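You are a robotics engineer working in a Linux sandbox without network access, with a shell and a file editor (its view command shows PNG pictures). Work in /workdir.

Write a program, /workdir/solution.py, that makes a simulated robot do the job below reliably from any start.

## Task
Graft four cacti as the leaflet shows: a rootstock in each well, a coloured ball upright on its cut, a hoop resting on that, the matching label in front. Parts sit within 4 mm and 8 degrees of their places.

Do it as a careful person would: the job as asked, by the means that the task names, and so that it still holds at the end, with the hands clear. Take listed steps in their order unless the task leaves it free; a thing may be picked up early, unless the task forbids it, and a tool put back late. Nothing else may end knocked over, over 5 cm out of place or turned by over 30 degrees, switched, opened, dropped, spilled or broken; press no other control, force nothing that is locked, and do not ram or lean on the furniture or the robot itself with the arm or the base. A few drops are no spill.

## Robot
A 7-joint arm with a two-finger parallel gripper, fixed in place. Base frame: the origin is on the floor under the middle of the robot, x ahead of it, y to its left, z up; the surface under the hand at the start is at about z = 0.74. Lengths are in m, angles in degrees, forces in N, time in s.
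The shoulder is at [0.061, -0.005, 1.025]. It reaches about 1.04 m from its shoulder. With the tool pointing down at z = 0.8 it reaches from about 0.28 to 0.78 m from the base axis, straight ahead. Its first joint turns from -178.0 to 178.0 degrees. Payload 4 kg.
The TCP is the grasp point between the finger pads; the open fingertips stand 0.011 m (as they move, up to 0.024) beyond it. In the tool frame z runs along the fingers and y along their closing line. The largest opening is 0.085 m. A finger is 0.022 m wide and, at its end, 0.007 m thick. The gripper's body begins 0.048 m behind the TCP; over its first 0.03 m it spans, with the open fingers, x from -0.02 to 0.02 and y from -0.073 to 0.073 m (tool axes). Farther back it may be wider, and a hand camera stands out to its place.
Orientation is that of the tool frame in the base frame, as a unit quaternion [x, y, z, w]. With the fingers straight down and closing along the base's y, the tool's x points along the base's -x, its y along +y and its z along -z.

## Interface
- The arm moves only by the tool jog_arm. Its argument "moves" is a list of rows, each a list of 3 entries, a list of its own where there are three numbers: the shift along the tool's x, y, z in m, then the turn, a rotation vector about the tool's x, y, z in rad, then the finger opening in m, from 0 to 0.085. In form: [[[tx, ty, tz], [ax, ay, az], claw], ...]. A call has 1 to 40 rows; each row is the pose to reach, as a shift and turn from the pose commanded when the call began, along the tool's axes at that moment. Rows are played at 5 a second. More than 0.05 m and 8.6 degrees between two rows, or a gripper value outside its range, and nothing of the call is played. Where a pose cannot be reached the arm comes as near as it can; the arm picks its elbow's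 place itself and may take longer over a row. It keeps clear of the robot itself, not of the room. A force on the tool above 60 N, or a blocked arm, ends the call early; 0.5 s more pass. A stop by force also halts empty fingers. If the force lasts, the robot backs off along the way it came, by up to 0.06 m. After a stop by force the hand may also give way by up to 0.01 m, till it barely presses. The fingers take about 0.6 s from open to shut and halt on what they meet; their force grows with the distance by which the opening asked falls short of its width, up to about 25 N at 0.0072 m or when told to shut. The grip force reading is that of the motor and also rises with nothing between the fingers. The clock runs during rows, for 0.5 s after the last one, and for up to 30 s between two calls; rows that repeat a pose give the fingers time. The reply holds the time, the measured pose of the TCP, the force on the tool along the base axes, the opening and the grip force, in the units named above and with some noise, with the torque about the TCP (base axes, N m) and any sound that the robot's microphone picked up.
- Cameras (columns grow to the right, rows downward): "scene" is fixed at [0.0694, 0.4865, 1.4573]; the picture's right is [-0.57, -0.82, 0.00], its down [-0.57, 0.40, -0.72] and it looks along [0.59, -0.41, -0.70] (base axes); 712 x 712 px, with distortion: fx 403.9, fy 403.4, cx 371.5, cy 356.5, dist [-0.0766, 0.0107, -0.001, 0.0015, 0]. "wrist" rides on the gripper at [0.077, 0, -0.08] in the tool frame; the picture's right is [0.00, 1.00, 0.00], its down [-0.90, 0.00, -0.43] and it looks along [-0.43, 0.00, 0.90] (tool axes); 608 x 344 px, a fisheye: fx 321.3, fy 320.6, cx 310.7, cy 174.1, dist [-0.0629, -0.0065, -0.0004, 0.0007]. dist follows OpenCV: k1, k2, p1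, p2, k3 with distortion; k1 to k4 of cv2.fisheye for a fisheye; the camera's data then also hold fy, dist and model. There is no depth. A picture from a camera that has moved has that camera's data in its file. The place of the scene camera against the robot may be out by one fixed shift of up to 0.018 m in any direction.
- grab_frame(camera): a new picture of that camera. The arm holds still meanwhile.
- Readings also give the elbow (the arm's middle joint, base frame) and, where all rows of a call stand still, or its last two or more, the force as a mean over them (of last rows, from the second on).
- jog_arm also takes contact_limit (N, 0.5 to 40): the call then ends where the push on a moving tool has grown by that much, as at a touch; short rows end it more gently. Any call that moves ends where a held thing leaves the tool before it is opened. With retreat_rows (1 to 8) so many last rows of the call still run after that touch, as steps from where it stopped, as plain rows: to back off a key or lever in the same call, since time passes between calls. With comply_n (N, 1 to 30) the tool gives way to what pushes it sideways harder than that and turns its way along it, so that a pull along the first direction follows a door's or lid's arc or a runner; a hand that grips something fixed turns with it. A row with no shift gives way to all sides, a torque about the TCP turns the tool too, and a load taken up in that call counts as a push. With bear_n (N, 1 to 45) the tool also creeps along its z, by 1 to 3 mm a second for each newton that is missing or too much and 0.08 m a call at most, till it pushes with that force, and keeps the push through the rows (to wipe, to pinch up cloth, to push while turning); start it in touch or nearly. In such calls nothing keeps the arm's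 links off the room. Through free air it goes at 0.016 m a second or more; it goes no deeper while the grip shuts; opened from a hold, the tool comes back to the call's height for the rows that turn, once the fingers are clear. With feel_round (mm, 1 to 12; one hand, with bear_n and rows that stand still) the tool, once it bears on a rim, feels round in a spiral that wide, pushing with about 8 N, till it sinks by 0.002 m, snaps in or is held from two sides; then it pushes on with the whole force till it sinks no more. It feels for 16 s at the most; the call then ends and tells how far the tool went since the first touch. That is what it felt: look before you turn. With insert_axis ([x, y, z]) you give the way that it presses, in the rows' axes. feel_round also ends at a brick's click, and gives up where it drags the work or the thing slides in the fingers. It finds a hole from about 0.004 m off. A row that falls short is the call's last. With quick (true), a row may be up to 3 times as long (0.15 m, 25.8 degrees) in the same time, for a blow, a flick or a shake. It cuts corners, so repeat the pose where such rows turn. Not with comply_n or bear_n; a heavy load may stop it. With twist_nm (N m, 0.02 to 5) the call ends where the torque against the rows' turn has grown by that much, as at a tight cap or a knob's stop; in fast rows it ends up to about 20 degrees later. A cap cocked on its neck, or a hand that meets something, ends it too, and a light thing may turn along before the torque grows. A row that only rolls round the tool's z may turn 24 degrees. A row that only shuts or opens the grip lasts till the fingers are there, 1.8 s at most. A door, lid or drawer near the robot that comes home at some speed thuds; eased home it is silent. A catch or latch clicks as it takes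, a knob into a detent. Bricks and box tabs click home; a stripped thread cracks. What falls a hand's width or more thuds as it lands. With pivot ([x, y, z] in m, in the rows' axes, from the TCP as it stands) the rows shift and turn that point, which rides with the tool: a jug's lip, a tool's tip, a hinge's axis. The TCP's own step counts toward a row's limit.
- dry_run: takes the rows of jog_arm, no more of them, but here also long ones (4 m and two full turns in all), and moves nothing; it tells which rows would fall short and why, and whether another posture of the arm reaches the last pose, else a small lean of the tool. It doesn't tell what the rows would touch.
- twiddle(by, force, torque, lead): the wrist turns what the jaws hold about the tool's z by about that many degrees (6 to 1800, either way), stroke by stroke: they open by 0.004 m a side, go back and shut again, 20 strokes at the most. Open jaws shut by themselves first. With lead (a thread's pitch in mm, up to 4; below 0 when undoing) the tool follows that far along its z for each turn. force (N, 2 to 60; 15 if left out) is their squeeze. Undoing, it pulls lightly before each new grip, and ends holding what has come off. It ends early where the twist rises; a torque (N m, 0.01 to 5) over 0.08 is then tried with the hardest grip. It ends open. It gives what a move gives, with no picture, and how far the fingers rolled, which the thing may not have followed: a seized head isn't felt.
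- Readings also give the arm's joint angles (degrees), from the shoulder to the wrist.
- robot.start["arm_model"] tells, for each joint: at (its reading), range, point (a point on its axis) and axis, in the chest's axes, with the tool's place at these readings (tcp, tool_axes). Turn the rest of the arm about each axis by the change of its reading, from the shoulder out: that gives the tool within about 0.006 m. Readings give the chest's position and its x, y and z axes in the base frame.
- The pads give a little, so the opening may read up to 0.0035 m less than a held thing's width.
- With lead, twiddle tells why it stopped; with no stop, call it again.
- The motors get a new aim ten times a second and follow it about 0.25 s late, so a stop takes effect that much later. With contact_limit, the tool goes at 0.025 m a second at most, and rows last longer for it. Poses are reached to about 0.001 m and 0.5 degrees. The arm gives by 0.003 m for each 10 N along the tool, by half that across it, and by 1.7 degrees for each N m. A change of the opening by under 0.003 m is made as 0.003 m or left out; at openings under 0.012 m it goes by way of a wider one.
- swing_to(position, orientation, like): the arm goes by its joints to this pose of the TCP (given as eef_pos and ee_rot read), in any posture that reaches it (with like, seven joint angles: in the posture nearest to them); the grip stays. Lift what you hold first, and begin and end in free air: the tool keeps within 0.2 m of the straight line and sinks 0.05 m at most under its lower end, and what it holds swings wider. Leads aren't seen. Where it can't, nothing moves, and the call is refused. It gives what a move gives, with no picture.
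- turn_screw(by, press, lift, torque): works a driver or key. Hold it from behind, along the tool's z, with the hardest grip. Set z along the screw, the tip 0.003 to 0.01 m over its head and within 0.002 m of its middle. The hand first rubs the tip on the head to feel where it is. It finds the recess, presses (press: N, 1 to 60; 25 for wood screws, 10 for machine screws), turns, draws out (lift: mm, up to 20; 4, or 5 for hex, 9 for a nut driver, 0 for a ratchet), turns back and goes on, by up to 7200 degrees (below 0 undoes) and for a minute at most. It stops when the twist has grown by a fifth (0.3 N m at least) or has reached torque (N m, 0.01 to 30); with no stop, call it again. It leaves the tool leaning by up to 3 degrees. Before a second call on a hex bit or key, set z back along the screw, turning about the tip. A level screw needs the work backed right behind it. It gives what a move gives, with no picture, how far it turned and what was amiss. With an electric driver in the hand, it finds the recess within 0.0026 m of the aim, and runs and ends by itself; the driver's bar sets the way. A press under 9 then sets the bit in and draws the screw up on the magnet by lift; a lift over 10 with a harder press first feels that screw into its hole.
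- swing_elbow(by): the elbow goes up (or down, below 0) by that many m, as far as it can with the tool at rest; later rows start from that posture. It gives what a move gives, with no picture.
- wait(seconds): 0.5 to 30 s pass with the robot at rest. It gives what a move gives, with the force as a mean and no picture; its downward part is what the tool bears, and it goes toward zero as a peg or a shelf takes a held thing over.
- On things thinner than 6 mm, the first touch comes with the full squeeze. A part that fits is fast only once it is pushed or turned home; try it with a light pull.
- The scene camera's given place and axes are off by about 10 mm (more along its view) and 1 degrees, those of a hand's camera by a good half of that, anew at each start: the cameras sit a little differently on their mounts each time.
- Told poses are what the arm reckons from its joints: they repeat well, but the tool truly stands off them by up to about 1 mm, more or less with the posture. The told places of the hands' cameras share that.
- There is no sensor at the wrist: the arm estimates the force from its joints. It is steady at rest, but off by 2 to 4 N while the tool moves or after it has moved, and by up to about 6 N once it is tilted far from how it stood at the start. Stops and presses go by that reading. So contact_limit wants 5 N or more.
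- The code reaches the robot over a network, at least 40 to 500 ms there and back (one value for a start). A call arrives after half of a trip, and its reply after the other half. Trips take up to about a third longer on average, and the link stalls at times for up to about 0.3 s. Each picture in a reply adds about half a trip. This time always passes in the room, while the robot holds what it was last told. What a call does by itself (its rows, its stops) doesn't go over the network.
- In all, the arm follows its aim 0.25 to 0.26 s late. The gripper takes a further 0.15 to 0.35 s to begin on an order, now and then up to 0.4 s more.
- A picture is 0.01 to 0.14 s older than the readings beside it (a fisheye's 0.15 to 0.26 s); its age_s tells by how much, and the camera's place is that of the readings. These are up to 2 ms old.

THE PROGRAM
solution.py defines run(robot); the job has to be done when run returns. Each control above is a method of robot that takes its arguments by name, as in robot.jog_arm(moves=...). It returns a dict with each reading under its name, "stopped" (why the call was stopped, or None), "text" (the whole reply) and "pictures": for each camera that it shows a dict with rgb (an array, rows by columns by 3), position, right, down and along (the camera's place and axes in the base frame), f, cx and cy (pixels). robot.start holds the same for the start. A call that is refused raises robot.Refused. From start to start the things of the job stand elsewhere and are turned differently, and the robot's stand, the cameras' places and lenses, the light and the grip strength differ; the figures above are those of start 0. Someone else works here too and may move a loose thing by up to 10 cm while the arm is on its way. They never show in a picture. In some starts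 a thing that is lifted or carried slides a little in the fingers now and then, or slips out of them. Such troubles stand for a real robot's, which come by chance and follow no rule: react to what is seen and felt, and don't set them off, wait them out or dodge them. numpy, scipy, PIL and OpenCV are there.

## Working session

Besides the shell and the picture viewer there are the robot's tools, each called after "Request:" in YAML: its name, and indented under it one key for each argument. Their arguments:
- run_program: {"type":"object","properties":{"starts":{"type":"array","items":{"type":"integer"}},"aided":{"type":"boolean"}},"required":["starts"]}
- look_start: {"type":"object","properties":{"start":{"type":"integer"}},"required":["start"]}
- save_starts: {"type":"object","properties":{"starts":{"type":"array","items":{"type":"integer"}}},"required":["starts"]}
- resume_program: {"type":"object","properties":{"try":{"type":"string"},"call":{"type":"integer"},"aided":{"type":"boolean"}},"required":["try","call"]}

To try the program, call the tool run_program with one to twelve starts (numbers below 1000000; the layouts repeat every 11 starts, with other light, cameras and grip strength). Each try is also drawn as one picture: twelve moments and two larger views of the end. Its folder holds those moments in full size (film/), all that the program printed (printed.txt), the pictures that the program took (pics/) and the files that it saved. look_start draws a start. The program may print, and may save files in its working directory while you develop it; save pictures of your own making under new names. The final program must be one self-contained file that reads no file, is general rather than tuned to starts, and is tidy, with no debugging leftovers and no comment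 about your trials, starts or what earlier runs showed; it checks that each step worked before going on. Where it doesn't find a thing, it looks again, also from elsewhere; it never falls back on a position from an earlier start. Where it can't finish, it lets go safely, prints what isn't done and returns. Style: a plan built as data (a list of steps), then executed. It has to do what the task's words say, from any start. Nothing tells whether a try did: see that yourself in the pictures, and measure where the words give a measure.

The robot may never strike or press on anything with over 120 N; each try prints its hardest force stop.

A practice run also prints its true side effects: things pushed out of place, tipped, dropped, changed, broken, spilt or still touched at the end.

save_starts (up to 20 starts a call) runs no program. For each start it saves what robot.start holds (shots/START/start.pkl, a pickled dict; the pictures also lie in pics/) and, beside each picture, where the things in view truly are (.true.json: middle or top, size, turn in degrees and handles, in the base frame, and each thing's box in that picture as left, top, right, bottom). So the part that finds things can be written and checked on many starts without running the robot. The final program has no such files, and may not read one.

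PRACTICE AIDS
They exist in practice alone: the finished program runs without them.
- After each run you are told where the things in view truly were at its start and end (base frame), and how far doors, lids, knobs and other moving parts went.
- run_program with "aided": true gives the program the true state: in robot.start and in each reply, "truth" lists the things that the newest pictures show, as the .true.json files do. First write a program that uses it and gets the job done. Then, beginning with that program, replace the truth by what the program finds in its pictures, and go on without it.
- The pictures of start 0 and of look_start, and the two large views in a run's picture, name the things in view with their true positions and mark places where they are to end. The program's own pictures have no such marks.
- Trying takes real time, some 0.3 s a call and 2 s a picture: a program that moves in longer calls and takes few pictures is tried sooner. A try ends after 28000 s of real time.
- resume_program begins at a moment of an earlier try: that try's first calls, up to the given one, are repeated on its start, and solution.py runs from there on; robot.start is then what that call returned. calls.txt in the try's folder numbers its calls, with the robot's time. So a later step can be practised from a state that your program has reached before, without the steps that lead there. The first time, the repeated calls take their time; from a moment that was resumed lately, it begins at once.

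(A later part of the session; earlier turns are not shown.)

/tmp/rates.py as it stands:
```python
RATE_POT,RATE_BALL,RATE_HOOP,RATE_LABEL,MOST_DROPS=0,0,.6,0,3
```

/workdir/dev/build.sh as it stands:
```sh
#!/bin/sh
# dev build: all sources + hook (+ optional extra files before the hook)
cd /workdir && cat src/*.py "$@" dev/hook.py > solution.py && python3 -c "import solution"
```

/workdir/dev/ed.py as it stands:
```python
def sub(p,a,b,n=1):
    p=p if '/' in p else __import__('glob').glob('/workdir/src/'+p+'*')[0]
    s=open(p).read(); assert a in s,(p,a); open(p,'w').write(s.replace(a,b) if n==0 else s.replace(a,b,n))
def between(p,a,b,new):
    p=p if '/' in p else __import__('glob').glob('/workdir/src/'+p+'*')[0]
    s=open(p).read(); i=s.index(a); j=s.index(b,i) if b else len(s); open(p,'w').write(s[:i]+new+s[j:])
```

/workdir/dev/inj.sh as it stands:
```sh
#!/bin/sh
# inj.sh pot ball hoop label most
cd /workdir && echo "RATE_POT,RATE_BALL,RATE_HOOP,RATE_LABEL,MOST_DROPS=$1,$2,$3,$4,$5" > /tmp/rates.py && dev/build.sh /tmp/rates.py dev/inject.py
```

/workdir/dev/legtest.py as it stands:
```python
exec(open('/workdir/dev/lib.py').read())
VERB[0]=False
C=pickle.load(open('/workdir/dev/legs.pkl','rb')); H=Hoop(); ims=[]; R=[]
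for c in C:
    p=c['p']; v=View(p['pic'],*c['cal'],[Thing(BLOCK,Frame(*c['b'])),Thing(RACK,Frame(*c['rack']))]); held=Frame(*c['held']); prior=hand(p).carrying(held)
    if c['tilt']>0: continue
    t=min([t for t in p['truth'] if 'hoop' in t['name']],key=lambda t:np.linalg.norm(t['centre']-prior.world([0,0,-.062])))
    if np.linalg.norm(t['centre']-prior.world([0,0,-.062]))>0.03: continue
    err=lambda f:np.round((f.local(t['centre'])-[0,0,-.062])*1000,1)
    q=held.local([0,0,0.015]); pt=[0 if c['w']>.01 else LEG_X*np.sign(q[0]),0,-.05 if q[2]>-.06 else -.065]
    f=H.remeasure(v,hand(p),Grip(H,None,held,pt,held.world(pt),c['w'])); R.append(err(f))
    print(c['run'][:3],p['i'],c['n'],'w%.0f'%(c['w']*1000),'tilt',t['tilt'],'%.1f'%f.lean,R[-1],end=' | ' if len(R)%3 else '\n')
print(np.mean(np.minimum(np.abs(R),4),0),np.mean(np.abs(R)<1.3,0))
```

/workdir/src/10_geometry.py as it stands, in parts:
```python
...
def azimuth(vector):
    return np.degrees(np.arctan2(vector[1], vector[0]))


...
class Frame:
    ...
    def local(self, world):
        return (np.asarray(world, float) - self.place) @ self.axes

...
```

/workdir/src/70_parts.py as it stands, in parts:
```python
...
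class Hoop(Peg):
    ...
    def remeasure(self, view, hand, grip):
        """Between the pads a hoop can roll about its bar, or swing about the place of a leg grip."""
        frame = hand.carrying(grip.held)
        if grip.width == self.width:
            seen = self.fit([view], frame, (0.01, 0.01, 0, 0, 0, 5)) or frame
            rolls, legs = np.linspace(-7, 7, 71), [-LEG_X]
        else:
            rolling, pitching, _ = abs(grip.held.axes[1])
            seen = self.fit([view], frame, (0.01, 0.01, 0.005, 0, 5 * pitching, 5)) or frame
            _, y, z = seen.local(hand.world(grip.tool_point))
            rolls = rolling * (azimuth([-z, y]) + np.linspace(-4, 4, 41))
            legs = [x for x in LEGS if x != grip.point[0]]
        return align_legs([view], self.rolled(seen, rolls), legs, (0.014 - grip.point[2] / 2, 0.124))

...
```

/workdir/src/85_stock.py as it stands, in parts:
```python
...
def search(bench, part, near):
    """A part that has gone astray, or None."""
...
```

View /workdir/v/m1.png

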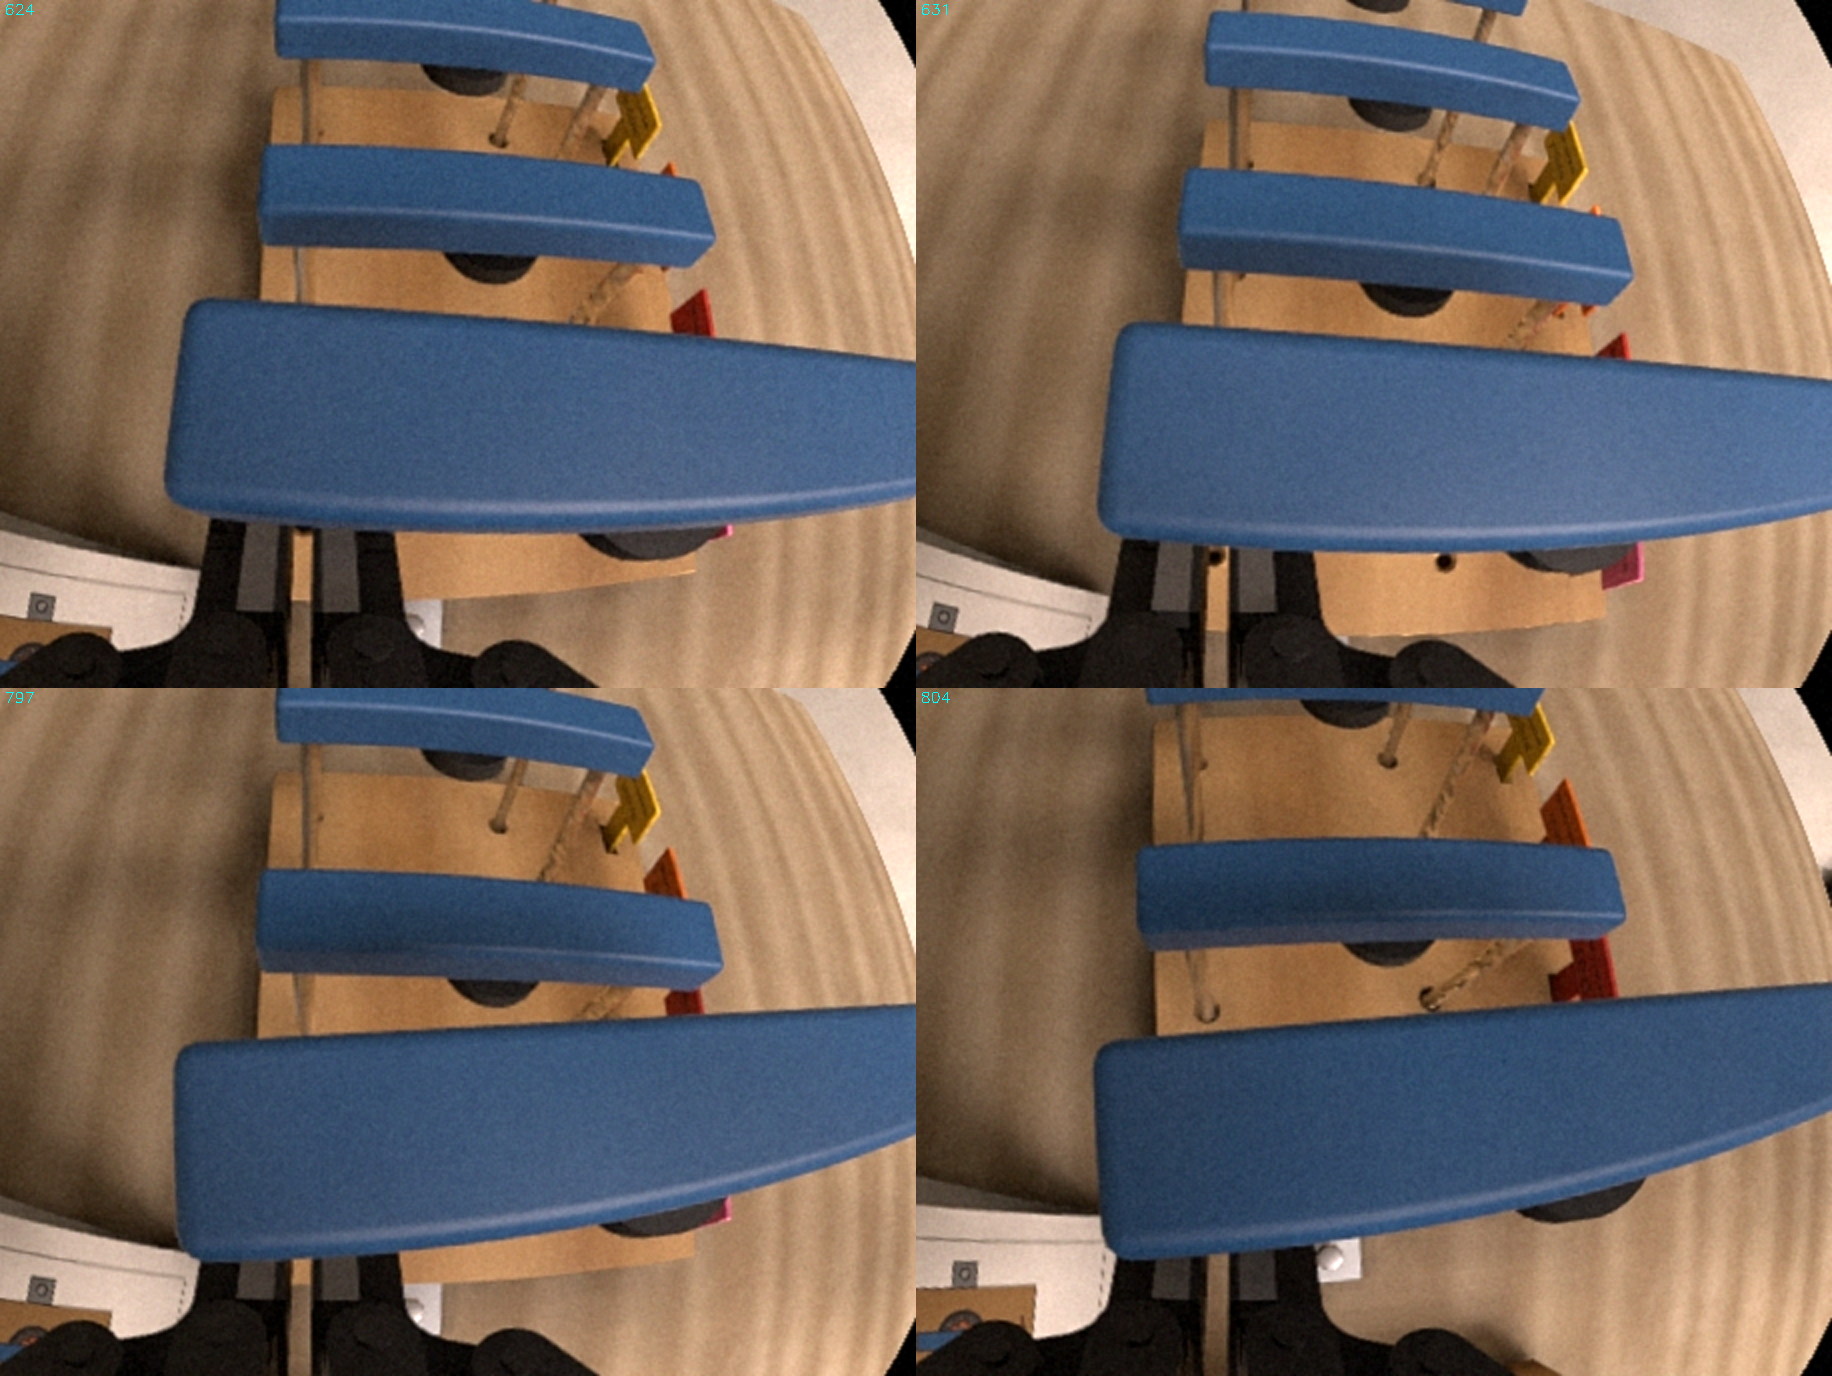

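```bash
cd /workdir && export OMP_NUM_THREADS=1; python3 - <<'E'
exec(open('dev/ed.py').read())
sub('70',"""            rolls = rolling * (azimuth([-z, y]) + np.linspace(-4, 4, 41))
""","""            legs_show = abs(seen.local(view.place)[1]) > 0.016
            rolls = rolling * azimuth([-z, y]) + legs_show * np.linspace(-3.6, 3.6, 37)
""")
E
python3 dev/legtest.py | tail -3; python3 - <<'E'
import glob,re,collections
N=collections.Counter(); D=collections.Counter(); M=collections.Counter(); seen=set(); S={}
for d in sorted(glob.glob('/workdir/runs/0*'))[::-1]:
    run=d.split('/')[-1]
    if int(run[:3])<14: continue
    try: txt=open(d+'/out.txt').read()
    except: continue
    ev=[]
    for blk in txt.split('  relocate ')[1:]:
        m=re.match(r'(?:\w+ )?(\w+) F.* (\w*berths)',blk)
        if not m: continue
        k=m.group(1)[0]; k=k if m.group(2)=='berths' else k.upper()
        blk=blk.split('\n==')[0]
        e='!' if 'left the tool' in blk and 'DROP' not in blk else 'x' if 'DROP' in blk else '~' if 'missed' in blk else ''
        g=re.search(r'met True \[.* (\S+) *\]',blk)
        if k in 'rb' and g and float(g.group(1))>1.5: e='~'
        ev.append(k+e)
    print(run,''.join(ev))
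E
```

```text
024 552 0 w4 tilt 1 0.2 [-0.3  1.2  0.2] | 024 559 1 w4 tilt 2 1.1 [ 0.4  2.2 -0.1] | 024 563 2 w4 tilt 5 3.5 [0.3 1.4 0.4]
024 567 3 w4 tilt 3 3.2 [7.6 1.9 0.2] | 024 738 0 w80 tilt 2 1.4 [ 0.7  0.3 -0.3] | 024 745 1 w80 tilt 1 0.5 [ 0.5 -0.2  0.2]
024 749 2 w80 tilt 3 3.8 [1.2 1.  0.7] | 024 753 3 w80 tilt 1 0.3 [0.6 0.6 0. ] | [0.6683 1.0585 0.4146] [0.9268 0.7317 0.9756]
025_start120 rrrrrbbbbhxHxHxHHhhhhllll
025_start118 rrrrrbbbbhhxHxH!HHhxHHh!h!H!HH!Hhhhll~ll
025_start117 r!RrrrrbbbbhxH!HBBbhxHxHH~HH~hhhhl~LLlll
025_start113 rrrrbbbb!BBbhxh~hxHHhxHH!Hh!hh~hllll
024_start116 rrrrbbbbhhhhlxLLLxLLlxllll
024_start115 rrrrrbbbbhhhhllxlxlxLLlll
024_start114 rrrrbbbbhhhhlxLxLlxllll
024_start113 rrrrbb!bbbhhh!HH!H~H~HH~HH~Lx
023_start111 rrrrbbbbhxHHhxHH~hxHHhhhhllll
023_start109 rrrrrbbbbhhhxHxHxBBbh~lll
023_start106 rrrrbbbbhxhxHHxHH~HHH~hhhhllll
023_start103 rrrrbbbbhxHxHhxhhhh~l!llll
022_start108 rrrrrbbbb~BbhxH!hxHxH~HhH~HH~hhhll!lll
022_start107 rrrrrbbbbhxHhH~hxHH~hxBBHH~bhhhllll
022_start106 rrrrbbbbhxhxhxHhH~HHHH~hhhlLlll
022_start103 rrrrbbbb~hxHhxh!hxH!HH~HHBBBH~HH~hh!h~hlll
021_start104 rrrrbbbbhxHxHHxH~HH~hhhhllll
021_start103 rrrrbbbbhxHxHhhxHH!H!HHH~hhhlll!ll
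021_start101 rrrrbbbbhxHxH~hxhhhhllll
020_start105 
020_start104 
020_start103 
020_start101 
019_start9 
019_start119 
019_start102 
019_start100 
018_start119 
017_start139 
017_start119 
017_start100 
016_start137 
016_start122 
016_start112 
016_start110 
```

```bash
cd /workdir && cat dev/drops.py dev/slides.py | head -60; python3 - <<'E'
import glob,re,collections
for d in sorted(glob.glob('/workdir/runs/0*')):
    run=d.split('/')[-1]
    if not 9<=int(run[:3])<=20: continue
    try: txt=open(d+'/out.txt').read()
    except: continue
    ev=[]
    for blk in txt.split('\n==')[1:]:
        head=blk.split('\n')[0]
        k=[c for c,n in zip('rbhl',('root','ball','hoop','label')) if n in head.lower()]
        k=k[0] if k else '?'
        e='!' if 'left the tool' in blk and 'DROP' not in blk else 'x' if 'DROP' in blk else '~' if 'missed' in blk else ''
        ev.append(k+e)
    print(run,''.join(ev),end=' | ')
E
```

```text
exec(open('/workdir/dev/lib.py').read())
for d in sorted(sum([glob.glob('/workdir/runs/'+a+('' if 'start' in a else '_*')) for a in sys.argv[1:]],[])):
    run=d.split('/')[-1]; L=load(run); g=None; n=0; prev=L[0][2]
    for i,(name,kw,r) in enumerate(L):
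        if 'eef_pos' not in r: continue
        if r['stopped'] and 'left the tool' in r['stopped'] and g:
            w=g['opening']; key='root' if w>.04 else 'ball' if w>.025 else 'hoop' if w>.01 else 'label'
            nxt=next((x[2] for x in L[i:] if x[2].get('truth')),None)
            t=nxt and nearest(nxt,key,np.array(r['eef_pos']))
            dd=np.array(r['eef_pos'])-g['eef_pos']
            print(run,'call',i,'grip#',n,key,'F%.0f'%g['grasp_force'],'after %.1fs'%(r['clock']-g['clock']),'up %.0f across %.0f'%(dd[2]*1e3,np.hypot(*dd[:2])*1e3),r['stopped'][11:17],'/%d'%len(kw['moves']),'open',r['opening'],t and ((np.array(t['centre'])-r['eef_pos'])[:2].round(3),t['centre'][2],t['tilt']))
            g=None
        elif r['grasp_force']>5 and r['opening']>.0015 and g is None and prev['grasp_force']<5: g=r; n+=1
        elif r['grasp_force']<5: g=None
        prev=r
exec(open('/workdir/dev/lib.py').read())
# true in-hand drift between consecutive pictures while something is held
for d in sorted(sum([glob.glob('/workdir/runs/'+a+('' if 'start' in a else '_*')) for a in sys.argv[1:]],[])):
    run=d.split('/')[-1]; L,P=pics(run); prev=None; out=[]
    for p in P:
        r=p['reading']; h=hand(p)
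        if r['grasp_force']<5 or not p['truth']: prev=None; continue
        key,off=('root',0) if r['opening']>.04 else ('ball',-.002) if r['opening']>.025 else ('hoop',.062) if r['opening']>.01 else ('label',.02)
        t=nearest(p,key,h.place)
        if t is None: continue
        loc=h.local(t['centre'])*1e3
        if prev is not None and (np.linalg.norm(loc-prev[0])>2.2 or abs(t['tilt']-prev[1])>1): out.append('%s@%d %s tilt %d>%d'%(key,p['i'],(loc-prev[0]).round(1),prev[1],t['tilt']))
        prev=(loc,t['tilt'])
    print(run,*out,sep=' | ')
009_start0 rrrrbbbbhhhhllll | 010_start1 rrrrbbbbh!hhh!ll!l!l | 010_start2 rrrrbbbbhhhhllll | 010_start3 rrrrbbbbhhhhllll | 010_start4 rrrrbbbbhhhhllll | 010_start5 rrrrbbbbhhhhllll | 010_start6 rrrrbbbbhhhhllll | 011_start1 rrrrbb!bbhhhhlll!l! | 011_start10 rrrrbbbbhhhhllll | 011_start11 rrr!rbbbbhhhhllll | 011_start12 rrrrbbbbhhhhllll | 011_start2 rrrrbbbbhhhhllll | 011_start7 rrrrbbbbhhhhllll | 011_start8 rrrrbbbbhhhhllll | 011_start9 rrrrbbbbhh!hhllll | 012_start8 rrrrbbbbhhhhh~hhllll | 013_start1 rrrrbbbbhhhhllll | 013_start5 rrrrbbbbbhhhhllllll | 013_start7 rrrrbbbbbhhhhllll | 013_start9 rrrrr!rrrrrrbbbh!hhhlll | 016_start110 rrrrbxbbbxbxbbhhxh!hh~h~hhhllll | 016_start112 rrr!rrxbbxbxbbxbbhhhhll!lllllll | 016_start122 rrxrrrbbxbbbxbh~hhhxhllll | 016_start137 rrrrbbxbbbhhhhllxlllxll | 017_start100 rrrrrrrrrrrrbbbbbbbbbbbxbbb | 017_start119 rrrrbxbbbxbbbxb | 017_start139 rrrrbxbbxbbbxbbbxbbbb | 018_start119  | 019_start100 rxrrxrxrxrrrrrxrrrrbbbhhhlll | 019_start102 rxrrxrrrbbbbxb!bxbbxbbhhh~hlll!lll!llll | 019_start119 rrxrrrrbbxbxbxbbxbbhhhhllll | 019_start9 rrrrrxr!rrrxrxrbbbbh~hhhxhxhhhhhhlll | 020_start101 rrrrrbbbbhxhxbbxbx | 020_start103 rrr!rrbbbbhxbbxbbxbxbbbbbbhxbbh~hhlll | 020_start104 rrrrrbbbbhxbbx | 020_start105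 rrrrbbbbhxhhhhllll | 
```

```bash
cd /workdir && dev/inj.sh .2 .2 .3 .3 6 && echo built
```

```text
built
```

Request:
run_program:
  starts: [121,123,124,125,126,127]
  aided: true

```text
start 121: the program ran to its end; ended at 3766 s after 1765 calls; force stops 0; side effects: none; picture: runs/026_start121/film.png
truly, at the start (base frame, m): potted rootstock middle [0.776, -0.052, 0.785], turned -69.0 degrees; red cactus ball middle [0.553, 0.107, 0.753], turned -122.0 degrees; grafting hoop middle [0.553, -0.415, 0.812], turned -13.0 degrees; red plant label middle [0.455, -0.442, 0.782], turned -103.0 degrees; potted rootstock middle [0.714, 0.206, 0.785], turned -80.0 degrees; yellow cactus ball middle [0.619, 0.06, 0.753], turned -114.0 degrees; grafting hoop middle [0.542, -0.464, 0.812], turned -13.0 degrees; yellow plant label middle [0.432, -0.539, 0.782], turned -103.0 degrees; potted rootstock middle [0.782, 0.088, 0.785], turned -95.0 degrees; pink cactus ball middle [0.577, 0.167, 0.753], turned -79.0 degrees; grafting hoop middle [0.53, -0.513, 0.812], turned -13.0 degrees; pink plant label middle [0.466, -0.393, 0.782], turned -103.0 degrees; potted rootstock middle [0.842, 0.152, 0.785], turned -110.0 degrees; orange cactus ball middle [0.538, 0.05, 0.753], turned -127.0 degrees; grafting hoop middle [0.519, -0.561, 0.812], turned -13.0 degrees; orange plant label middle [0.443, -0.49, 0.782], turned -103.0 degrees
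truly, at the end (base frame, m): potted rootstock middle [0.581, -0.277, 0.795], turned -84.0 degrees; red cactus ball middle [0.634, -0.042, 0.853], turned -135.0 degrees; grafting hoop middle [0.635, -0.043, 0.818], turned 167.0 degrees; red plant label middle [0.569, -0.027, 0.788], turned -103.0 degrees; potted rootstock middle [0.615, -0.12, 0.795], turned -103.0 degrees; yellow cactus ball middle [0.616, -0.12, 0.853], turned -133.0 degrees; grafting hoop middle [0.774, -0.452, 0.751], turned 34.0 degrees; yellow plant label middle [0.552, -0.104, 0.788], turned -102.0 degrees; potted rootstock middle [0.598, -0.198, 0.795], turned -93.0 degrees; pink cactus ball middle [0.518, -0.215, 0.79], turned 116.0 degrees; grafting hoop middle [0.695, -0.264, 0.808], turned 140.0 degrees; pink plant label middle [0.466, -0.393, 0.782], turned -103.0 degrees; potted rootstock middle [0.634, -0.042, 0.795], turned -168.0 degrees; orange cactus ball middle [0.581, -0.28, 0.853], turned 137.0 degrees; grafting hoop middle [0.617, -0.12, 0.818], turned 167.0 degrees; orange plant label middle [0.443, -0.49, 0.782], turned -103.0 degrees
Trouble with the hoop at well 1: it slipped out of the fingers.
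Trouble with the rootstock at well 4: it slipped out of the fingers.
Trouble with the hoop at well 4: it slipped out of the fingers.
Trouble with the pink ball at well 3: it slipped out of the fingers.
Trouble with the yellow ball at well 2: it slipped out of the fingers.
Trouble with the yellow ball at well 2: something is in the fingers' way.
Trouble with the pink ball at well 3: it is not found standing.
Trouble with the pink ball at well 3: it is not found standing.
Trouble with the pink ball at well 3: it is not found standing.
Trouble with the pink ball at well 3: it is not found standing.
Trouble with the pink ball at well 3: it is not found standing.
Trouble with the pink ball at well 3: it is not found standing.
Trouble with the hoop at well 2: it slipped out of the fingers.
Trouble with the orange ball at well 4: it is not found standing.
Trouble with the orange ball at well 4: it is not found standing.
Trouble with the orange ball at well 4: it is not found standing.
Trouble with the orange ball at well 4: it is not found standing.
Trouble with the orange ball at well 4: it is not found standing.
Not done: the pink ball at well 3, the orange ball at well 4, the hoop at well 3, the hoop at well 4, the pink label at well 3, the orange label at well 4.

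start 123: the program ran to its end; ended at 2590 s after 1019 calls; force stops 0; side effects: none; picture: runs/026_start123/film.png
truly, at the start (base frame, m): potted rootstock middle [0.632, -0.327, 0.785], turned 116.0 degrees; red cactus ball middle [0.574, -0.196, 0.753], turned 39.0 degrees; grafting hoop middle [0.198, -0.622, 0.812], turned -54.0 degrees; red plant label middle [0.107, -0.577, 0.782], turned -144.0 degrees; potted rootstock middle [0.705, -0.297, 0.785], turned -130.0 degrees; yellow cactus ball middle [0.392, -0.263, 0.753], turned -132.0 degrees; grafting hoop middle [0.158, -0.652, 0.812], turned -54.0 degrees; yellow plant label middle [0.025, -0.636, 0.782], turned -144.0 degrees; potted rootstock middle [0.718, -0.447, 0.785], turned -142.0 degrees; pink cactus ball middle [0.664, -0.202, 0.753], turned -143.0 degrees; grafting hoop middle [0.117, -0.681, 0.812], turned -54.0 degrees; pink plant label middle [0.147, -0.548, 0.782], turned -144.0 degrees; potted rootstock middle [0.773, -0.361, 0.785], turned 113.0 degrees; orange cactus ball middle [0.523, -0.262, 0.753], turned -146.0 degrees; grafting hoop middle [0.076, -0.71, 0.812], turned -54.0 degrees; orange plant label middle [0.066, -0.606, 0.782], turned -144.0 degrees
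truly, at the end (base frame, m): potted rootstock middle [0.312, -0.535, 0.795], turned 77.0 degrees; red cactus ball middle [0.505, -0.395, 0.853], turned 95.0 degrees; grafting hoop middle [0.506, -0.396, 0.818], turned -54.0 degrees; red plant label middle [0.467, -0.342, 0.788], turned -144.0 degrees; potted rootstock middle [0.44, -0.442, 0.795], turned -154.0 degrees; yellow cactus ball middle [0.44, -0.443, 0.853], turned -142.0 degrees; grafting hoop middle [0.441, -0.443, 0.818], turned 126.0 degrees; yellow plant label middle [0.402, -0.388, 0.788], turned 36.0 degrees; potted rootstock middle [0.376, -0.488, 0.795], turned 46.0 degrees; pink cactus ball middle [0.376, -0.488, 0.853], turned -180.0 degrees; grafting hoop middle [0.375, -0.489, 0.818], turned -54.0 degrees; pink plant label middle [0.338, -0.435, 0.788], turned 36.0 degrees; potted rootstock middle [0.506, -0.396, 0.795], turned -76.0 degrees; orange cactus ball middle [0.31, -0.536, 0.853], turned -54.0 degrees; grafting hoop middle [0.311, -0.535, 0.818], turned -54.0 degrees; orange plant label middle [0.272, -0.482, 0.788], turned -144.0 degrees
Trouble with the red ball at well 1: it slipped out of the fingers.
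Trouble with the hoop at well 2: it slipped out of the fingers.
Trouble with the hoop at well 2: it slipped out of the fingers.
Trouble with the orange ball at well 4: it slipped out of the fingers.
Trouble with the yellow label at well 2: it slipped out of the fingers.
Trouble with the pink label at well 3: it slipped out of the fingers.
All four cacti are grafted.

start 124: the program ran to its end; ended at 2115 s after 979 calls; force stops 0; side effects: none; picture: runs/026_start124/film.png
truly, at the start (base frame, m): potted rootstock middle [0.659, 0.135, 0.785], turned 145.0 degrees; red cactus ball middle [0.509, 0.131, 0.753], turned -168.0 degrees; grafting hoop middle [0.539, -0.38, 0.812], turned -10.0 degrees; red plant label middle [0.442, -0.411, 0.782], turned -100.0 degrees; potted rootstock middle [0.656, 0.247, 0.785], turned -100.0 degrees; yellow cactus ball middle [0.585, 0.113, 0.753], turned -108.0 degrees; grafting hoop middle [0.53, -0.429, 0.812], turned -10.0 degrees; yellow plant label middle [0.424, -0.51, 0.782], turned -100.0 degrees; potted rootstock middle [0.788, 0.091, 0.785], turned -134.0 degrees; pink cactus ball middle [0.594, 0.328, 0.753], turned 55.0 degrees; grafting hoop middle [0.521, -0.479, 0.812], turned -10.0 degrees; pink plant label middle [0.451, -0.362, 0.782], turned -100.0 degrees; potted rootstock middle [0.85, 0.169, 0.785], turned -97.0 degrees; orange cactus ball middle [0.443, 0.119, 0.753], turned -70.0 degrees; grafting hoop middle [0.512, -0.528, 0.812], turned -10.0 degrees; orange plant label middle [0.433, -0.461, 0.782], turned -100.0 degrees
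truly, at the end (base frame, m): potted rootstock middle [0.557, -0.239, 0.795], turned 102.0 degrees; red cactus ball middle [0.601, -0.003, 0.853], turned 169.0 degrees; grafting hoop middle [0.602, -0.004, 0.818], turned -10.0 degrees; red plant label middle [0.537, 0.008, 0.788], turned -101.0 degrees; potted rootstock middle [0.587, -0.081, 0.795], turned -126.0 degrees; yellow cactus ball middle [0.587, -0.082, 0.853], turned -134.0 degrees; grafting hoop middle [0.588, -0.082, 0.818], turned -10.0 degrees; yellow plant label middle [0.522, -0.071, 0.788], turned -100.0 degrees; potted rootstock middle [0.574, -0.159, 0.795], turned -130.0 degrees; pink cactus ball middle [0.574, -0.161, 0.853], turned 4.0 degrees; grafting hoop middle [0.573, -0.161, 0.818], turned 170.0 degrees; pink plant label middle [0.508, -0.149, 0.788], turned -101.0 degrees; potted rootstock middle [0.602, -0.002, 0.795], turned -54.0 degrees; orange cactus ball middle [0.557, -0.24, 0.853], turned -117.0 degrees; grafting hoop middle [0.559, -0.239, 0.818], turned -11.0 degrees; orange plant label middle [0.494, -0.227, 0.788], turned -100.0 degrees
Trouble with the rootstock at well 4: it slipped out of the fingers.
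Trouble with the red ball at well 1: it slipped out of the fingers.
Trouble with the pink ball at well 3: it is no longer there.
Trouble with the orange ball at well 4: it slipped out of the fingers.
Trouble with the hoop at well 2: it slipped out of the fingers.
Trouble with the hoop at well 3: it slipped out of the fingers.
Trouble with the hoop at well 3: the fingers did not close on it.
Trouble with the hoop at well 3: it slipped out of the fingers.
All four cacti are grafted.

start 125: the program ran to its end; ended at 1923 s after 791 calls; force stops 0; side effects: none; picture: runs/026_start125/film.png
truly, at the start (base frame, m): potted rootstock middle [0.602, 0.267, 0.785], turned -17.0 degrees; red cactus ball middle [0.488, 0.351, 0.753], turned -81.0 degrees; grafting hoop middle [0.645, -0.247, 0.812], turned 7.0 degrees; red plant label middle [0.562, -0.306, 0.782], turned -83.0 degrees; potted rootstock middle [0.559, 0.405, 0.785], turned -79.0 degrees; yellow cactus ball middle [0.497, 0.241, 0.753], turned -69.0 degrees; grafting hoop middle [0.652, -0.296, 0.812], turned 7.0 degrees; yellow plant label middle [0.575, -0.405, 0.782], turned -83.0 degrees; potted rootstock middle [0.706, 0.209, 0.785], turned -94.0 degrees; pink cactus ball middle [0.424, 0.46, 0.753], turned -10.0 degrees; grafting hoop middle [0.658, -0.346, 0.812], turned 7.0 degrees; pink plant label middle [0.556, -0.256, 0.782], turned -83.0 degrees; potted rootstock middle [0.684, 0.314, 0.785], turned -99.0 degrees; orange cactus ball middle [0.406, 0.204, 0.753], turned -101.0 degrees; grafting hoop middle [0.664, -0.396, 0.812], turned 7.0 degrees; orange plant label middle [0.569, -0.356, 0.782], turned -83.0 degrees
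truly, at the end (base frame, m): potted rootstock middle [0.612, -0.026, 0.795], turned -39.0 degrees; red cactus ball middle [0.593, 0.132, 0.853], turned -104.0 degrees; grafting hoop middle [0.592, 0.131, 0.818], turned 8.0 degrees; red plant label middle [0.526, 0.123, 0.788], turned 97.0 degrees; potted rootstock middle [0.591, 0.132, 0.795], turned -101.0 degrees; yellow cactus ball middle [0.602, 0.052, 0.853], turned -92.0 degrees; grafting hoop middle [0.602, 0.052, 0.818], turned 8.0 degrees; yellow plant label middle [0.537, 0.043, 0.788], turned -83.0 degrees; potted rootstock middle [0.623, -0.105, 0.795], turned -117.0 degrees; pink cactus ball middle [0.612, -0.027, 0.853], turned -68.0 degrees; grafting hoop middle [0.613, -0.028, 0.818], turned 7.0 degrees; pink plant label middle [0.546, -0.036, 0.788], turned -83.0 degrees; potted rootstock middle [0.603, 0.054, 0.795], turned -121.0 degrees; orange cactus ball middle [0.622, -0.106, 0.853], turned -173.0 degrees; grafting hoop middle [0.622, -0.106, 0.818], turned 7.0 degrees; orange plant label middle [0.556, -0.115, 0.788], turned -82.0 degrees
Trouble with the pink ball at well 3: it slipped out of the fingers.
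Trouble with the orange ball at well 4: it slipped out of the fingers.
Trouble with the hoop at well 4: it slipped out of the fingers.
Trouble with the hoop at well 4: it slipped out of the fingers.
Trouble with the red label at well 1: it slipped out of the fingers.
All four cacti are grafted.

start 126: the program ran to its end; ended at 1868 s after 773 calls; force stops 0; side effects: none; picture: runs/026_start126/film.png
truly, at the start (base frame, m): potted rootstock middle [0.613, 0.084, 0.785], turned -21.0 degrees; red cactus ball middle [0.419, 0.072, 0.753], turned -95.0 degrees; grafting hoop middle [0.577, -0.434, 0.812], turned 0.0 degrees; red plant label middle [0.487, -0.482, 0.782], turned -90.0 degrees; potted rootstock middle [0.591, 0.221, 0.785], turned -91.0 degrees; yellow cactus ball middle [0.386, -0.022, 0.753], turned 22.0 degrees; grafting hoop middle [0.577, -0.484, 0.812], turned 0.0 degrees; yellow plant label middle [0.487, -0.582, 0.782], turned -90.0 degrees; potted rootstock middle [0.69, 0.069, 0.785], turned -99.0 degrees; pink cactus ball middle [0.597, 0.297, 0.753], turned -86.0 degrees; grafting hoop middle [0.577, -0.534, 0.812], turned 0.0 degrees; pink plant label middle [0.487, -0.432, 0.782], turned -90.0 degrees; potted rootstock middle [0.712, 0.215, 0.785], turned -110.0 degrees; orange cactus ball middle [0.53, 0.158, 0.753], turned -102.0 degrees; grafting hoop middle [0.577, -0.584, 0.812], turned 0.0 degrees; orange plant label middle [0.487, -0.532, 0.782], turned -90.0 degrees
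truly, at the end (base frame, m): potted rootstock middle [0.572, -0.292, 0.795], turned -67.0 degrees; red cactus ball middle [0.572, -0.052, 0.853], turned -110.0 degrees; grafting hoop middle [0.572, -0.053, 0.818], turned 0.0 degrees; red plant label middle [0.506, -0.052, 0.788], turned 90.0 degrees; potted rootstock middle [0.573, -0.131, 0.795], turned -121.0 degrees; yellow cactus ball middle [0.572, -0.132, 0.853], turned 1.0 degrees; grafting hoop middle [0.572, -0.132, 0.818], turned 0.0 degrees; yellow plant label middle [0.505, -0.132, 0.788], turned -90.0 degrees; potted rootstock middle [0.573, -0.211, 0.795], turned -115.0 degrees; pink cactus ball middle [0.572, -0.212, 0.853], turned -131.0 degrees; grafting hoop middle [0.573, -0.212, 0.818], turned 0.0 degrees; pink plant label middle [0.506, -0.212, 0.788], turned -90.0 degrees; potted rootstock middle [0.572, -0.051, 0.795], turned 129.0 degrees; orange cactus ball middle [0.572, -0.292, 0.853], turned -147.0 degrees; grafting hoop middle [0.573, -0.292, 0.818], turned 0.0 degrees; orange plant label middle [0.506, -0.292, 0.788], turned -90.0 degrees
Trouble with the rootstock at well 1: it slipped out of the fingers.
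Trouble with the rootstock at well 1: it slipped out of the fingers.
Trouble with the yellow ball at well 2: it slipped out of the fingers.
Trouble with the hoop at well 2: it slipped out of the fingers.
Trouble with the hoop at well 2: it slipped out of the fingers.
Trouble with the red label at well 1: it slipped out of the fingers.
All four cacti are grafted.

start 127: the program ran to its end; ended at 5814 s after 2596 calls; force stops 0; side effects: none; picture: runs/026_start127/film.png
truly, at the start (base frame, m): potted rootstock middle [0.583, 0.108, 0.785], turned -93.0 degrees; red cactus ball middle [0.541, 0.221, 0.753], turned -78.0 degrees; grafting hoop middle [0.621, -0.405, 0.812], turned 4.0 degrees; red plant label middle [0.535, -0.459, 0.782], turned -86.0 degrees; potted rootstock middle [0.604, 0.194, 0.785], turned -166.0 degrees; yellow cactus ball middle [0.428, -0.015, 0.753], turned -88.0 degrees; grafting hoop middle [0.625, -0.455, 0.812], turned 4.0 degrees; yellow plant label middle [0.541, -0.559, 0.782], turned -86.0 degrees; potted rootstock middle [0.685, 0.055, 0.785], turned -70.0 degrees; pink cactus ball middle [0.439, 0.196, 0.753], turned -110.0 degrees; grafting hoop middle [0.628, -0.505, 0.812], turned 4.0 degrees; pink plant label middle [0.531, -0.409, 0.782], turned -86.0 degrees; potted rootstock middle [0.725, 0.249, 0.785], turned -61.0 degrees; orange cactus ball middle [0.455, 0.14, 0.753], turned -117.0 degrees; grafting hoop middle [0.631, -0.555, 0.812], turned 4.0 degrees; orange plant label middle [0.538, -0.509, 0.782], turned -86.0 degrees
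truly, at the end (base frame, m): potted rootstock middle [0.603, -0.185, 0.795], turned -124.0 degrees; red cactus ball middle [0.591, -0.025, 0.853], turned -98.0 degrees; grafting hoop middle [0.591, -0.022, 0.818], turned 4.0 degrees; red plant label middle [0.526, -0.029, 0.788], turned -86.0 degrees; potted rootstock middle [0.596, -0.102, 0.795], turned 166.0 degrees; yellow cactus ball middle [0.596, -0.104, 0.853], turned -102.0 degrees; grafting hoop middle [0.585, -0.08, 0.787], turned 7.0 degrees; yellow plant label middle [0.541, -0.559, 0.782], turned -86.0 degrees; potted rootstock middle [0.608, -0.264, 0.795], turned -97.0 degrees; pink cactus ball middle [0.602, -0.185, 0.853], turned -151.0 degrees; grafting hoop middle [0.407, -0.157, 0.783], turned 74.0 degrees; pink plant label middle [0.531, -0.409, 0.782], turned -86.0 degrees; potted rootstock middle [0.59, -0.024, 0.795], turned -82.0 degrees; orange cactus ball middle [0.607, -0.265, 0.853], turned 154.0 degrees; grafting hoop middle [0.613, -0.216, 0.806], turned -27.0 degrees; orange plant label middle [0.538, -0.509, 0.782], turned -86.0 degrees
ngers did not close on it.
Trouble with the yellow ball at well 2: something is in the fingers' way.
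Trouble with the yellow ball at well 2: something is in the fingers' way.
Trouble with the yellow ball at well 2: something is in the fingers' way.
Trouble with the yellow ball at well 2: something is in the fingers' way.
Trouble with the yellow ball at well 2: something is in the fingers' way.
Trouble with the yellow ball at well 2: something is in the fingers' way.
Trouble with the yellow ball at well 2: something is in the fingers' way.
Trouble with the yellow ball at well 2: the fingers did not close on it.
Trouble with the yellow ball at well 2: something is in the fingers' way.
Trouble with the yellow ball at well 2: something is in the fingers' way.
Trouble with the yellow ball at well 2: the fingers did not close on it.
Trouble with the yellow ball at well 2: something is in the fingers' way.
Trouble with the yellow ball at well 2: it does not find its holes.
While putting a part away: it does not find its holes.
Trouble with the yellow ball at well 2: the fingers did not close on it.
Trouble with the hoop at well 2: it is not found standing.
Trouble with the hoop at well 3: it is not found standing.
Trouble with the hoop at well 3: it is not found standing.
Trouble with the hoop at well 4: it is not found standing.
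Trouble with the hoop at well 4: it is not found standing.
Trouble with the hoop at well 4: it is not found standing.
Trouble with the hoop at well 2: it is not found standing.
Trouble with the hoop at well 2: it is not found standing.
Trouble with the hoop at well 2: it is not found standing.
Trouble with the hoop at well 3: it is not found standing.
Trouble with the hoop at well 3: it is not found standing.
Trouble with the hoop at well 3: it is not found standing.
Trouble with the hoop at well 4: it is not found standing.
Trouble with the hoop at well 4: it is not found standing.
Trouble with the hoop at well 4: it is not found standing.
Trouble with the hoop at well 2: it is not found standing.
Trouble with the hoop at well 2: it is not found standing.
Trouble with the hoop at well 3: it is not found standing.
Trouble with the hoop at well 3: it is not found standing.
Trouble with the hoop at well 4: it is not found standing.
Trouble with the hoop at well 4: it is not found standing.
Not done: the hoop at well 2, the hoop at well 3, the hoop at well 4, the yellow label at well 2, the pink label at well 3, the orange label at well 4.
```

```bash
cd /workdir && export OMP_NUM_THREADS=1; python3 dev/sum.py 026; python3 dev/judge.py 026
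```

```text
026_start121 | h1@199 DROP | h1@247 ex:hoop l90/90 e1 | h1@266 ex:rootstock l4/0 e2 | h1@300 ex:ball l8/0 e2 | r4@303 DROP | r4@336 ex:hoop l88/90 e1 | h4@453 DROP | h4@488 ex:hoop l90/90 e0 | b3@572 ex:hoop l90/90 e0 | b3@625 miss21 | b3@632 miss23 | b3@636 miss27 | b3@658 DROP | b3@691 ex:hoop l90/90 e0 | b3@730 ex:ball l89/89 e1 | b3@767 ex:hoop l87/87 e1 | b3@786 ex:hoop l90/90 e1 | b3@815 ex:ball l2/0 e0 | b2@818 DROP | b2@871 ex:hoop none | b2@883 ex:hoop none | b2@902 ex:hoop l180/180 e1 | b2@956 ex:ball l90/89 e1 | b2@1013 ex:ball l2/0 e1 | b2@1018 something is in the fingers' way | b2@1097 ex:hoop none | b2@1145 ex:hoop l90/90 e0 | b2@1198 ex:hoop none | b3@1288 it is not found standing | b3@1298 it is not found standing | ...
026_start123 | b1@127 DROP | b1@175 ex:ball l1/0 e1 | h2@295 DROP | h2@330 ex:hoop l90/90 e1 | h2@355 DROP | h2@385 ex:hoop l132/135 e3 | h2@407 ex:ball l90/89 e1 | b4@460 ex:ball l90/89 e1 | b4@515 ex:ball l2/0 e1 | b4@559 ex:hoop l90/90 e0 | b4@589 DROP | b4@633 ex:ball l1/0 e1 | l2@752 DROP | l2@785 ex:label l90/90 e1 | l3@823 ex:label l90/90 e0 | l3@873 DROP | l3@908 ex:label l90/90 e1 | l4@946 ex:label l90/90 e0 | 
026_start124 | r4@31 DROP | r4@61 ex:rootstock l2/0 e2 | b1@151 DROP | b1@198 ex:ball l0/0 e1 | b3@246 it is no longer there | b3@284 ex:ball l0/0 e1 | b4@314 DROP | b4@360 ex:ball l1/0 e1 | h2@410 DROP | h2@440 ex:hoop l127/128 e2 | h2@475 ex:ball l46/41 e1 | b4@521 ex:ball l2/0 e1 | b4@564 ex:hoop l90/90 e1 | h3@636 DROP | h3@667 ex:hoop l118/119 e1 | h3@669 the fingers did not close on it | h3@702 ex:hoop l110/112 e1 | h3@728 DROP | h3@757 ex:hoop l122/124 e4 | h3@798 ex:hoop l90/90 e1 | h3@806 miss26 | h3@813 miss26 | h3@817 miss26 | h3@821 miss26 | 
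026_start125 | b3@157 DROP | b3@196 ex:ball l1/0 e1 | b4@227 LEFT | b4@267 ex:ball l178/180 e3 | b4@315 ex:ball l90/89 e1 | b4@364 ex:ball l2/0 e1 | h2@419 miss31 | h4@468 DROP | h4@482 DROP | h4@510 ex:hoop l114/115 e2 | h4@549 ex:hoop l90/90 e1 | l1@595 DROP | l1@629 ex:label l90/90 e0 | l2@666 ex:label l90/90 e1 | l2@676 miss19 | 
026_start126 | r1@97 DROP | r1@127 ex:rootstock l1/0 e1 | r1@133 DROP | r1@163 ex:rootstock l82/84 e1 | r1@202 ex:rootstock l1/0 e1 | b2@250 DROP | b2@288 ex:ball l1/0 e0 | h2@379 DROP | h2@408 ex:hoop l90/90 e1 | h2@443 ex:hoop l90/90 e0 | h2@466 DROP | h2@505 ex:hoop l179/180 e1 | h2@538 ex:hoop l88/87 e2 | l1@627 DROP | l1@658 ex:label l90/90 e1 | 
026_start127 | b1@119 DROP | b1@159 ex:ball l1/0 e1 | b4@232 DROP | b4@269 ex:ball l52/52 e1 | b4@273 something is in the fingers' way | b4@309 ex:ball l54/52 e1 | b4@357 ex:ball l0/0 e1 | b4@364 DROP | b4@400 ex:ball l0/0 e1 | h2@448 DROP | h2@481 ex:hoop l90/90 e1 | h2@496 ex:ball l89/89 e2 | b3@496 no way hoop  | b3@499 the fingers did not close on it | b3@526 ex:ball l89/89 e1 | no way hoop  | b3@529 the fingers did not close on it | b3@557 ex:ball l91/89 e1 | no way hoop  | b3@560 LEFT | b3@598 ex:hoop l90/90 e1 | b3@626 ex:ball l43/43 e1 | no way hoop  | b3@674 ex:ball l1/0 e1 | no way hoop  | h2@697 no way hoop  | h2@736 ex:hoop l90/90 e1 | h3@736 no way hoop  | h3@738 DROP | h3@771 ex:hoop none | ...
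026_start121 | BAD | root 1.3mm 0° | actus 103.4mm 128° | hoop 115.5mm 180° | plant 240.2mm 4°
026_start123 | OK  | root 1.6mm 0° | actus 1.1mm 0° | hoop 1.3mm 0° | plant 1.3mm 0°
026_start124 | OK  | root 1.6mm 0° | actus 1.9mm 0° | hoop 1.0mm 0° | plant 1.4mm 0°
026_start125 | OK  | root 1.8mm 0° | actus 1.7mm 0° | hoop 1.6mm 0° | plant 1.3mm 1°
026_start126 | OK  | root 1.3mm 0° | actus 0.4mm 0° | hoop 1.4mm 1° | plant 1.0mm 1°
026_start127 | BAD | root 2.0mm 0° | actus 1.6mm 0° | hoop 49.3mm 102° | plant 450.9mm 2°
```

```bash
cd /workdir && cat > dev/story.py <<'E'
import sys,re,numpy as np
txt=open('/workdir/runs/%s/out.txt'%sys.argv[1]).read(); lo,hi=(map(int,sys.argv[2:4]) if len(sys.argv)>2 else (0,1e9))
x,y,a=map(float,re.search(r'calib .* F\((\S+) (\S+) \S+ y(\S+)',txt).groups()); c,s=np.cos(np.radians(a)),np.sin(np.radians(a))
def loc(m):
    X,Y,Z,h,t=map(float,m.groups()[1:]); X-=x; Y-=y
    return '%s(%.0f %.0f %.0f %.0f° %.0f°)'%(m.group(1),(c*X+s*Y)*1e3,(c*Y-s*X)*1e3,(Z-.74)*1e3,(h-a+180)%360-180,t)
pic=0; last=None; n=0
for l in txt.split('\n'):
    m=re.search(r'\[pic (\d+)',l)
    if m: pic=int(m.group(1))
    if lo<=pic<=hi and re.search(r'^==|relocate|examined|TROUBLE|DROP|no way|missing|missed|cramped|Error',l) and 'slipped' not in l or 'left the tool' in l and lo<=pic<=hi:
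        l=re.sub(r'([FP])\((\S+) (\S+) (\S+) [yh](\S+) [lt](\S+)\)',loc,l.strip()); l=re.sub(r'examined (.*?) \[.*?\]',r'ex \1',l); l=re.sub(r'TRUE-est \[(.*?)\] yaw \S+',lambda m:'e%.0f'%np.linalg.norm(list(map(float,m.group(1).split()))),l)
        l=l.replace('relocate ','> ').replace('_berths','').replace('!! ','').replace('the ','').replace('TROUBLE ','!')
        if 'missed' in l: l='miss'
        if 'left tool' in l: l='LEFT'
        print(('\n%d '%pic if l.startswith('==') else '; ')+l,end='')
print()
E
python3 dev/story.py 026_start121 190 1300
```

```text
197 == hoop at well 1; > hoop F(3 -260 134 0° 0°) P(-24 -260 141 0° 10°) 0.016 berths P(-26 120 147 0° 10°) (0,); DROP hoop 3 F(-30 -195 199 -180° 170°); missing hoop; ex hoop F(-26 -98 75 1° 90°) e1 tilt 90; missing rootstock; ex rootstock F(2 -120 53 -4° 4°) e2 tilt 0; missing orange ball; ex orange ball F(21 -86 47 -17° 8°) e2 tilt 0
300 == rootstock at well 4; > hoop F(-26 -98 75 1° 90°) P(1 -154 118 91° -35°) 0.004 lying P(-164 -204 81 68° -35°) (); DROP hoop 13 F(-164 -204 165 -112° 145°); missing hoop; ex hoop F(-173 -205 13 5° 88°) e1 tilt 90
336 == orange ball at well 4; > hoop F(-173 -205 13 5° 88°) P(-131 -243 29 -85° 35°) 0.004 store P(-36 -245 94 94° -53°) (0,)
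360 == orange ball at well 4; > orange ball F(21 -86 47 -17° 0°) P(21 -86 62 73° 0°) 0.03 berths P(-0 -120 126 74° -0°) (3,)
382 == hoop at well 1; > hoop F(3 -260 134 0° 0°) P(-24 -260 141 0° 10°) 0.016 berths P(-26 120 147 0° 10°) (0,)
407 == hoop at well 2; > hoop F(3 -310 134 0° 0°) P(-24 -310 141 0° 10°) 0.016 berths P(-26 40 147 0° 10°) (1,)
429 == hoop at well 3; > hoop F(3 -360 134 0° 0°) P(-24 -360 141 0° 10°) 0.016 berths P(-27 -40 147 0° 10°) (2,)
451 == hoop at well 4; > hoop F(3 -410 134 0° 0°) P(-24 -410 141 0° 10°) 0.016 berths P(-27 -120 147 0° 10°) (3,); DROP hoop 14 F(-27 -120 199 -180° 170°); missing hoop; ex hoop F(16 -83 47 169° 90°) e0 tilt 90; missing pink ball
533 == pink ball at well 3; > hoop F(16 -83 47 169° 90°) P(3 -150 54 79° 25°) 0.08 lying P(-192 -205 18 68° 25°) (); missing hoop; ex hoop F(-166 -142 11 -21° 90°) e0 tilt 90; missing pink ball
617 == pink ball at well 3; > hoop F(-166 -142 11 -21° 90°) P(-189 -201 19 -111° 40°) 0.08 store P(3 -302 70 90° -50°) (1,); miss; miss; miss
656 == pink ball at well 3; > hoop F(-2 -38 140 0° 0°) P(-28 -38 147 0° 10°) 0.016 store P(-24 -259 141 0° 10°) (0,); DROP hoop 6 F(-28 -38 199 -180° 170°); missing hoop; ex hoop F(-22 -75 47 164° 90°) e0 tilt 90; missing orange ball; ex orange ball F(-41 -215 14 165° 89°) e1 tilt 89
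730 == pink ball at well 3; > hoop F(-22 -75 47 164° 90°) P(-46 -67 63 164° -5°) 0.015 open P(-231 -51 27 164° -5°) (); missing hoop; ex hoop F(-208 30 47 173° 87°) e1 tilt 87; missing hoop; ex hoop F(-212 -53 11 174° 90°) e1 tilt 90; missing yellow ball; ex yellow ball F(119 12 11 -137° 2°) e0 tilt 0
815 == yellow ball at well 2; > hoop F(-208 30 47 173° 87°) P(-249 41 96 165° 45°) 0.004 store P(-49 -409 94 180° -42°) (3,); DROP hoop 29 F(-49 -409 188 -0° 138°); missing hoop; ex hoop None F(3 -315 134 -0° 6°); ex hoop None F(3 -315 134 -0° 4°); ex hoop F(-206 -113 6 -163° 180°) e1 tilt 180
902 == yellow ball at well 2; > orange ball F(-41 -215 14 165° 89°) P(-41 -215 33 -102° 0°) 0.03 lying P(-189 198 33 -63° -1°) (); missing orange ball; ex orange ball F(-190 198 15 29° 90°) e1 tilt 89
956 == yellow ball at well 2; > orange ball F(-190 198 15 29° 90°) P(-196 210 28 117° -45°) 0.03 store P(-200 209 24 -42° 45°) (); missing orange ball; ex orange ball F(-190 199 11 -167° 2°) e1 tilt 0
1013 == yellow ball at well 2; > hoop F(-212 -53 11 174° 90°) P(-170 -17 27 84° 45°) 0.004 store P(41 -243 94 90° -45°) (0,); !something is in fingers' way; missing hoop; ex hoop None F(3 -315 134 -0° 5°)
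1104 == yellow ball at well 2; > hoop F(-206 -113 6 -163° 180°) P(-205 -115 77 105° 40°) 0.08 lying P(-193 -208 13 -112° -50°) (); missing hoop; ex hoop F(-166 -144 11 158° 90°) e0 tilt 90; missing hoop; ex hoop None F(3 -314 134 -0° 4°)
1218 == yellow ball at well 2; > hoop F(-166 -144 11 158° 90°) P(-184 -189 19 -112° 40°) 0.08 store P(3 -251 85 90° -50°) (0,)
1241 == yellow ball at well 2; > yellow ball F(119 12 11 43° 0°) P(117 14 27 143° -10°) 0.03 berths P(-0 43 127 100° -10°) (1,)
1265 == orange ball at well 4; > orange ball F(-190 199 11 13° 0°) P(-190 199 26 113° 0°) 0.03 berths P(-0 -120 126 70° -0°) (3,)
1288 == pink ball at well 3; !it is not found standing
1298 == pink ball at well 3; !it is not found standing
```

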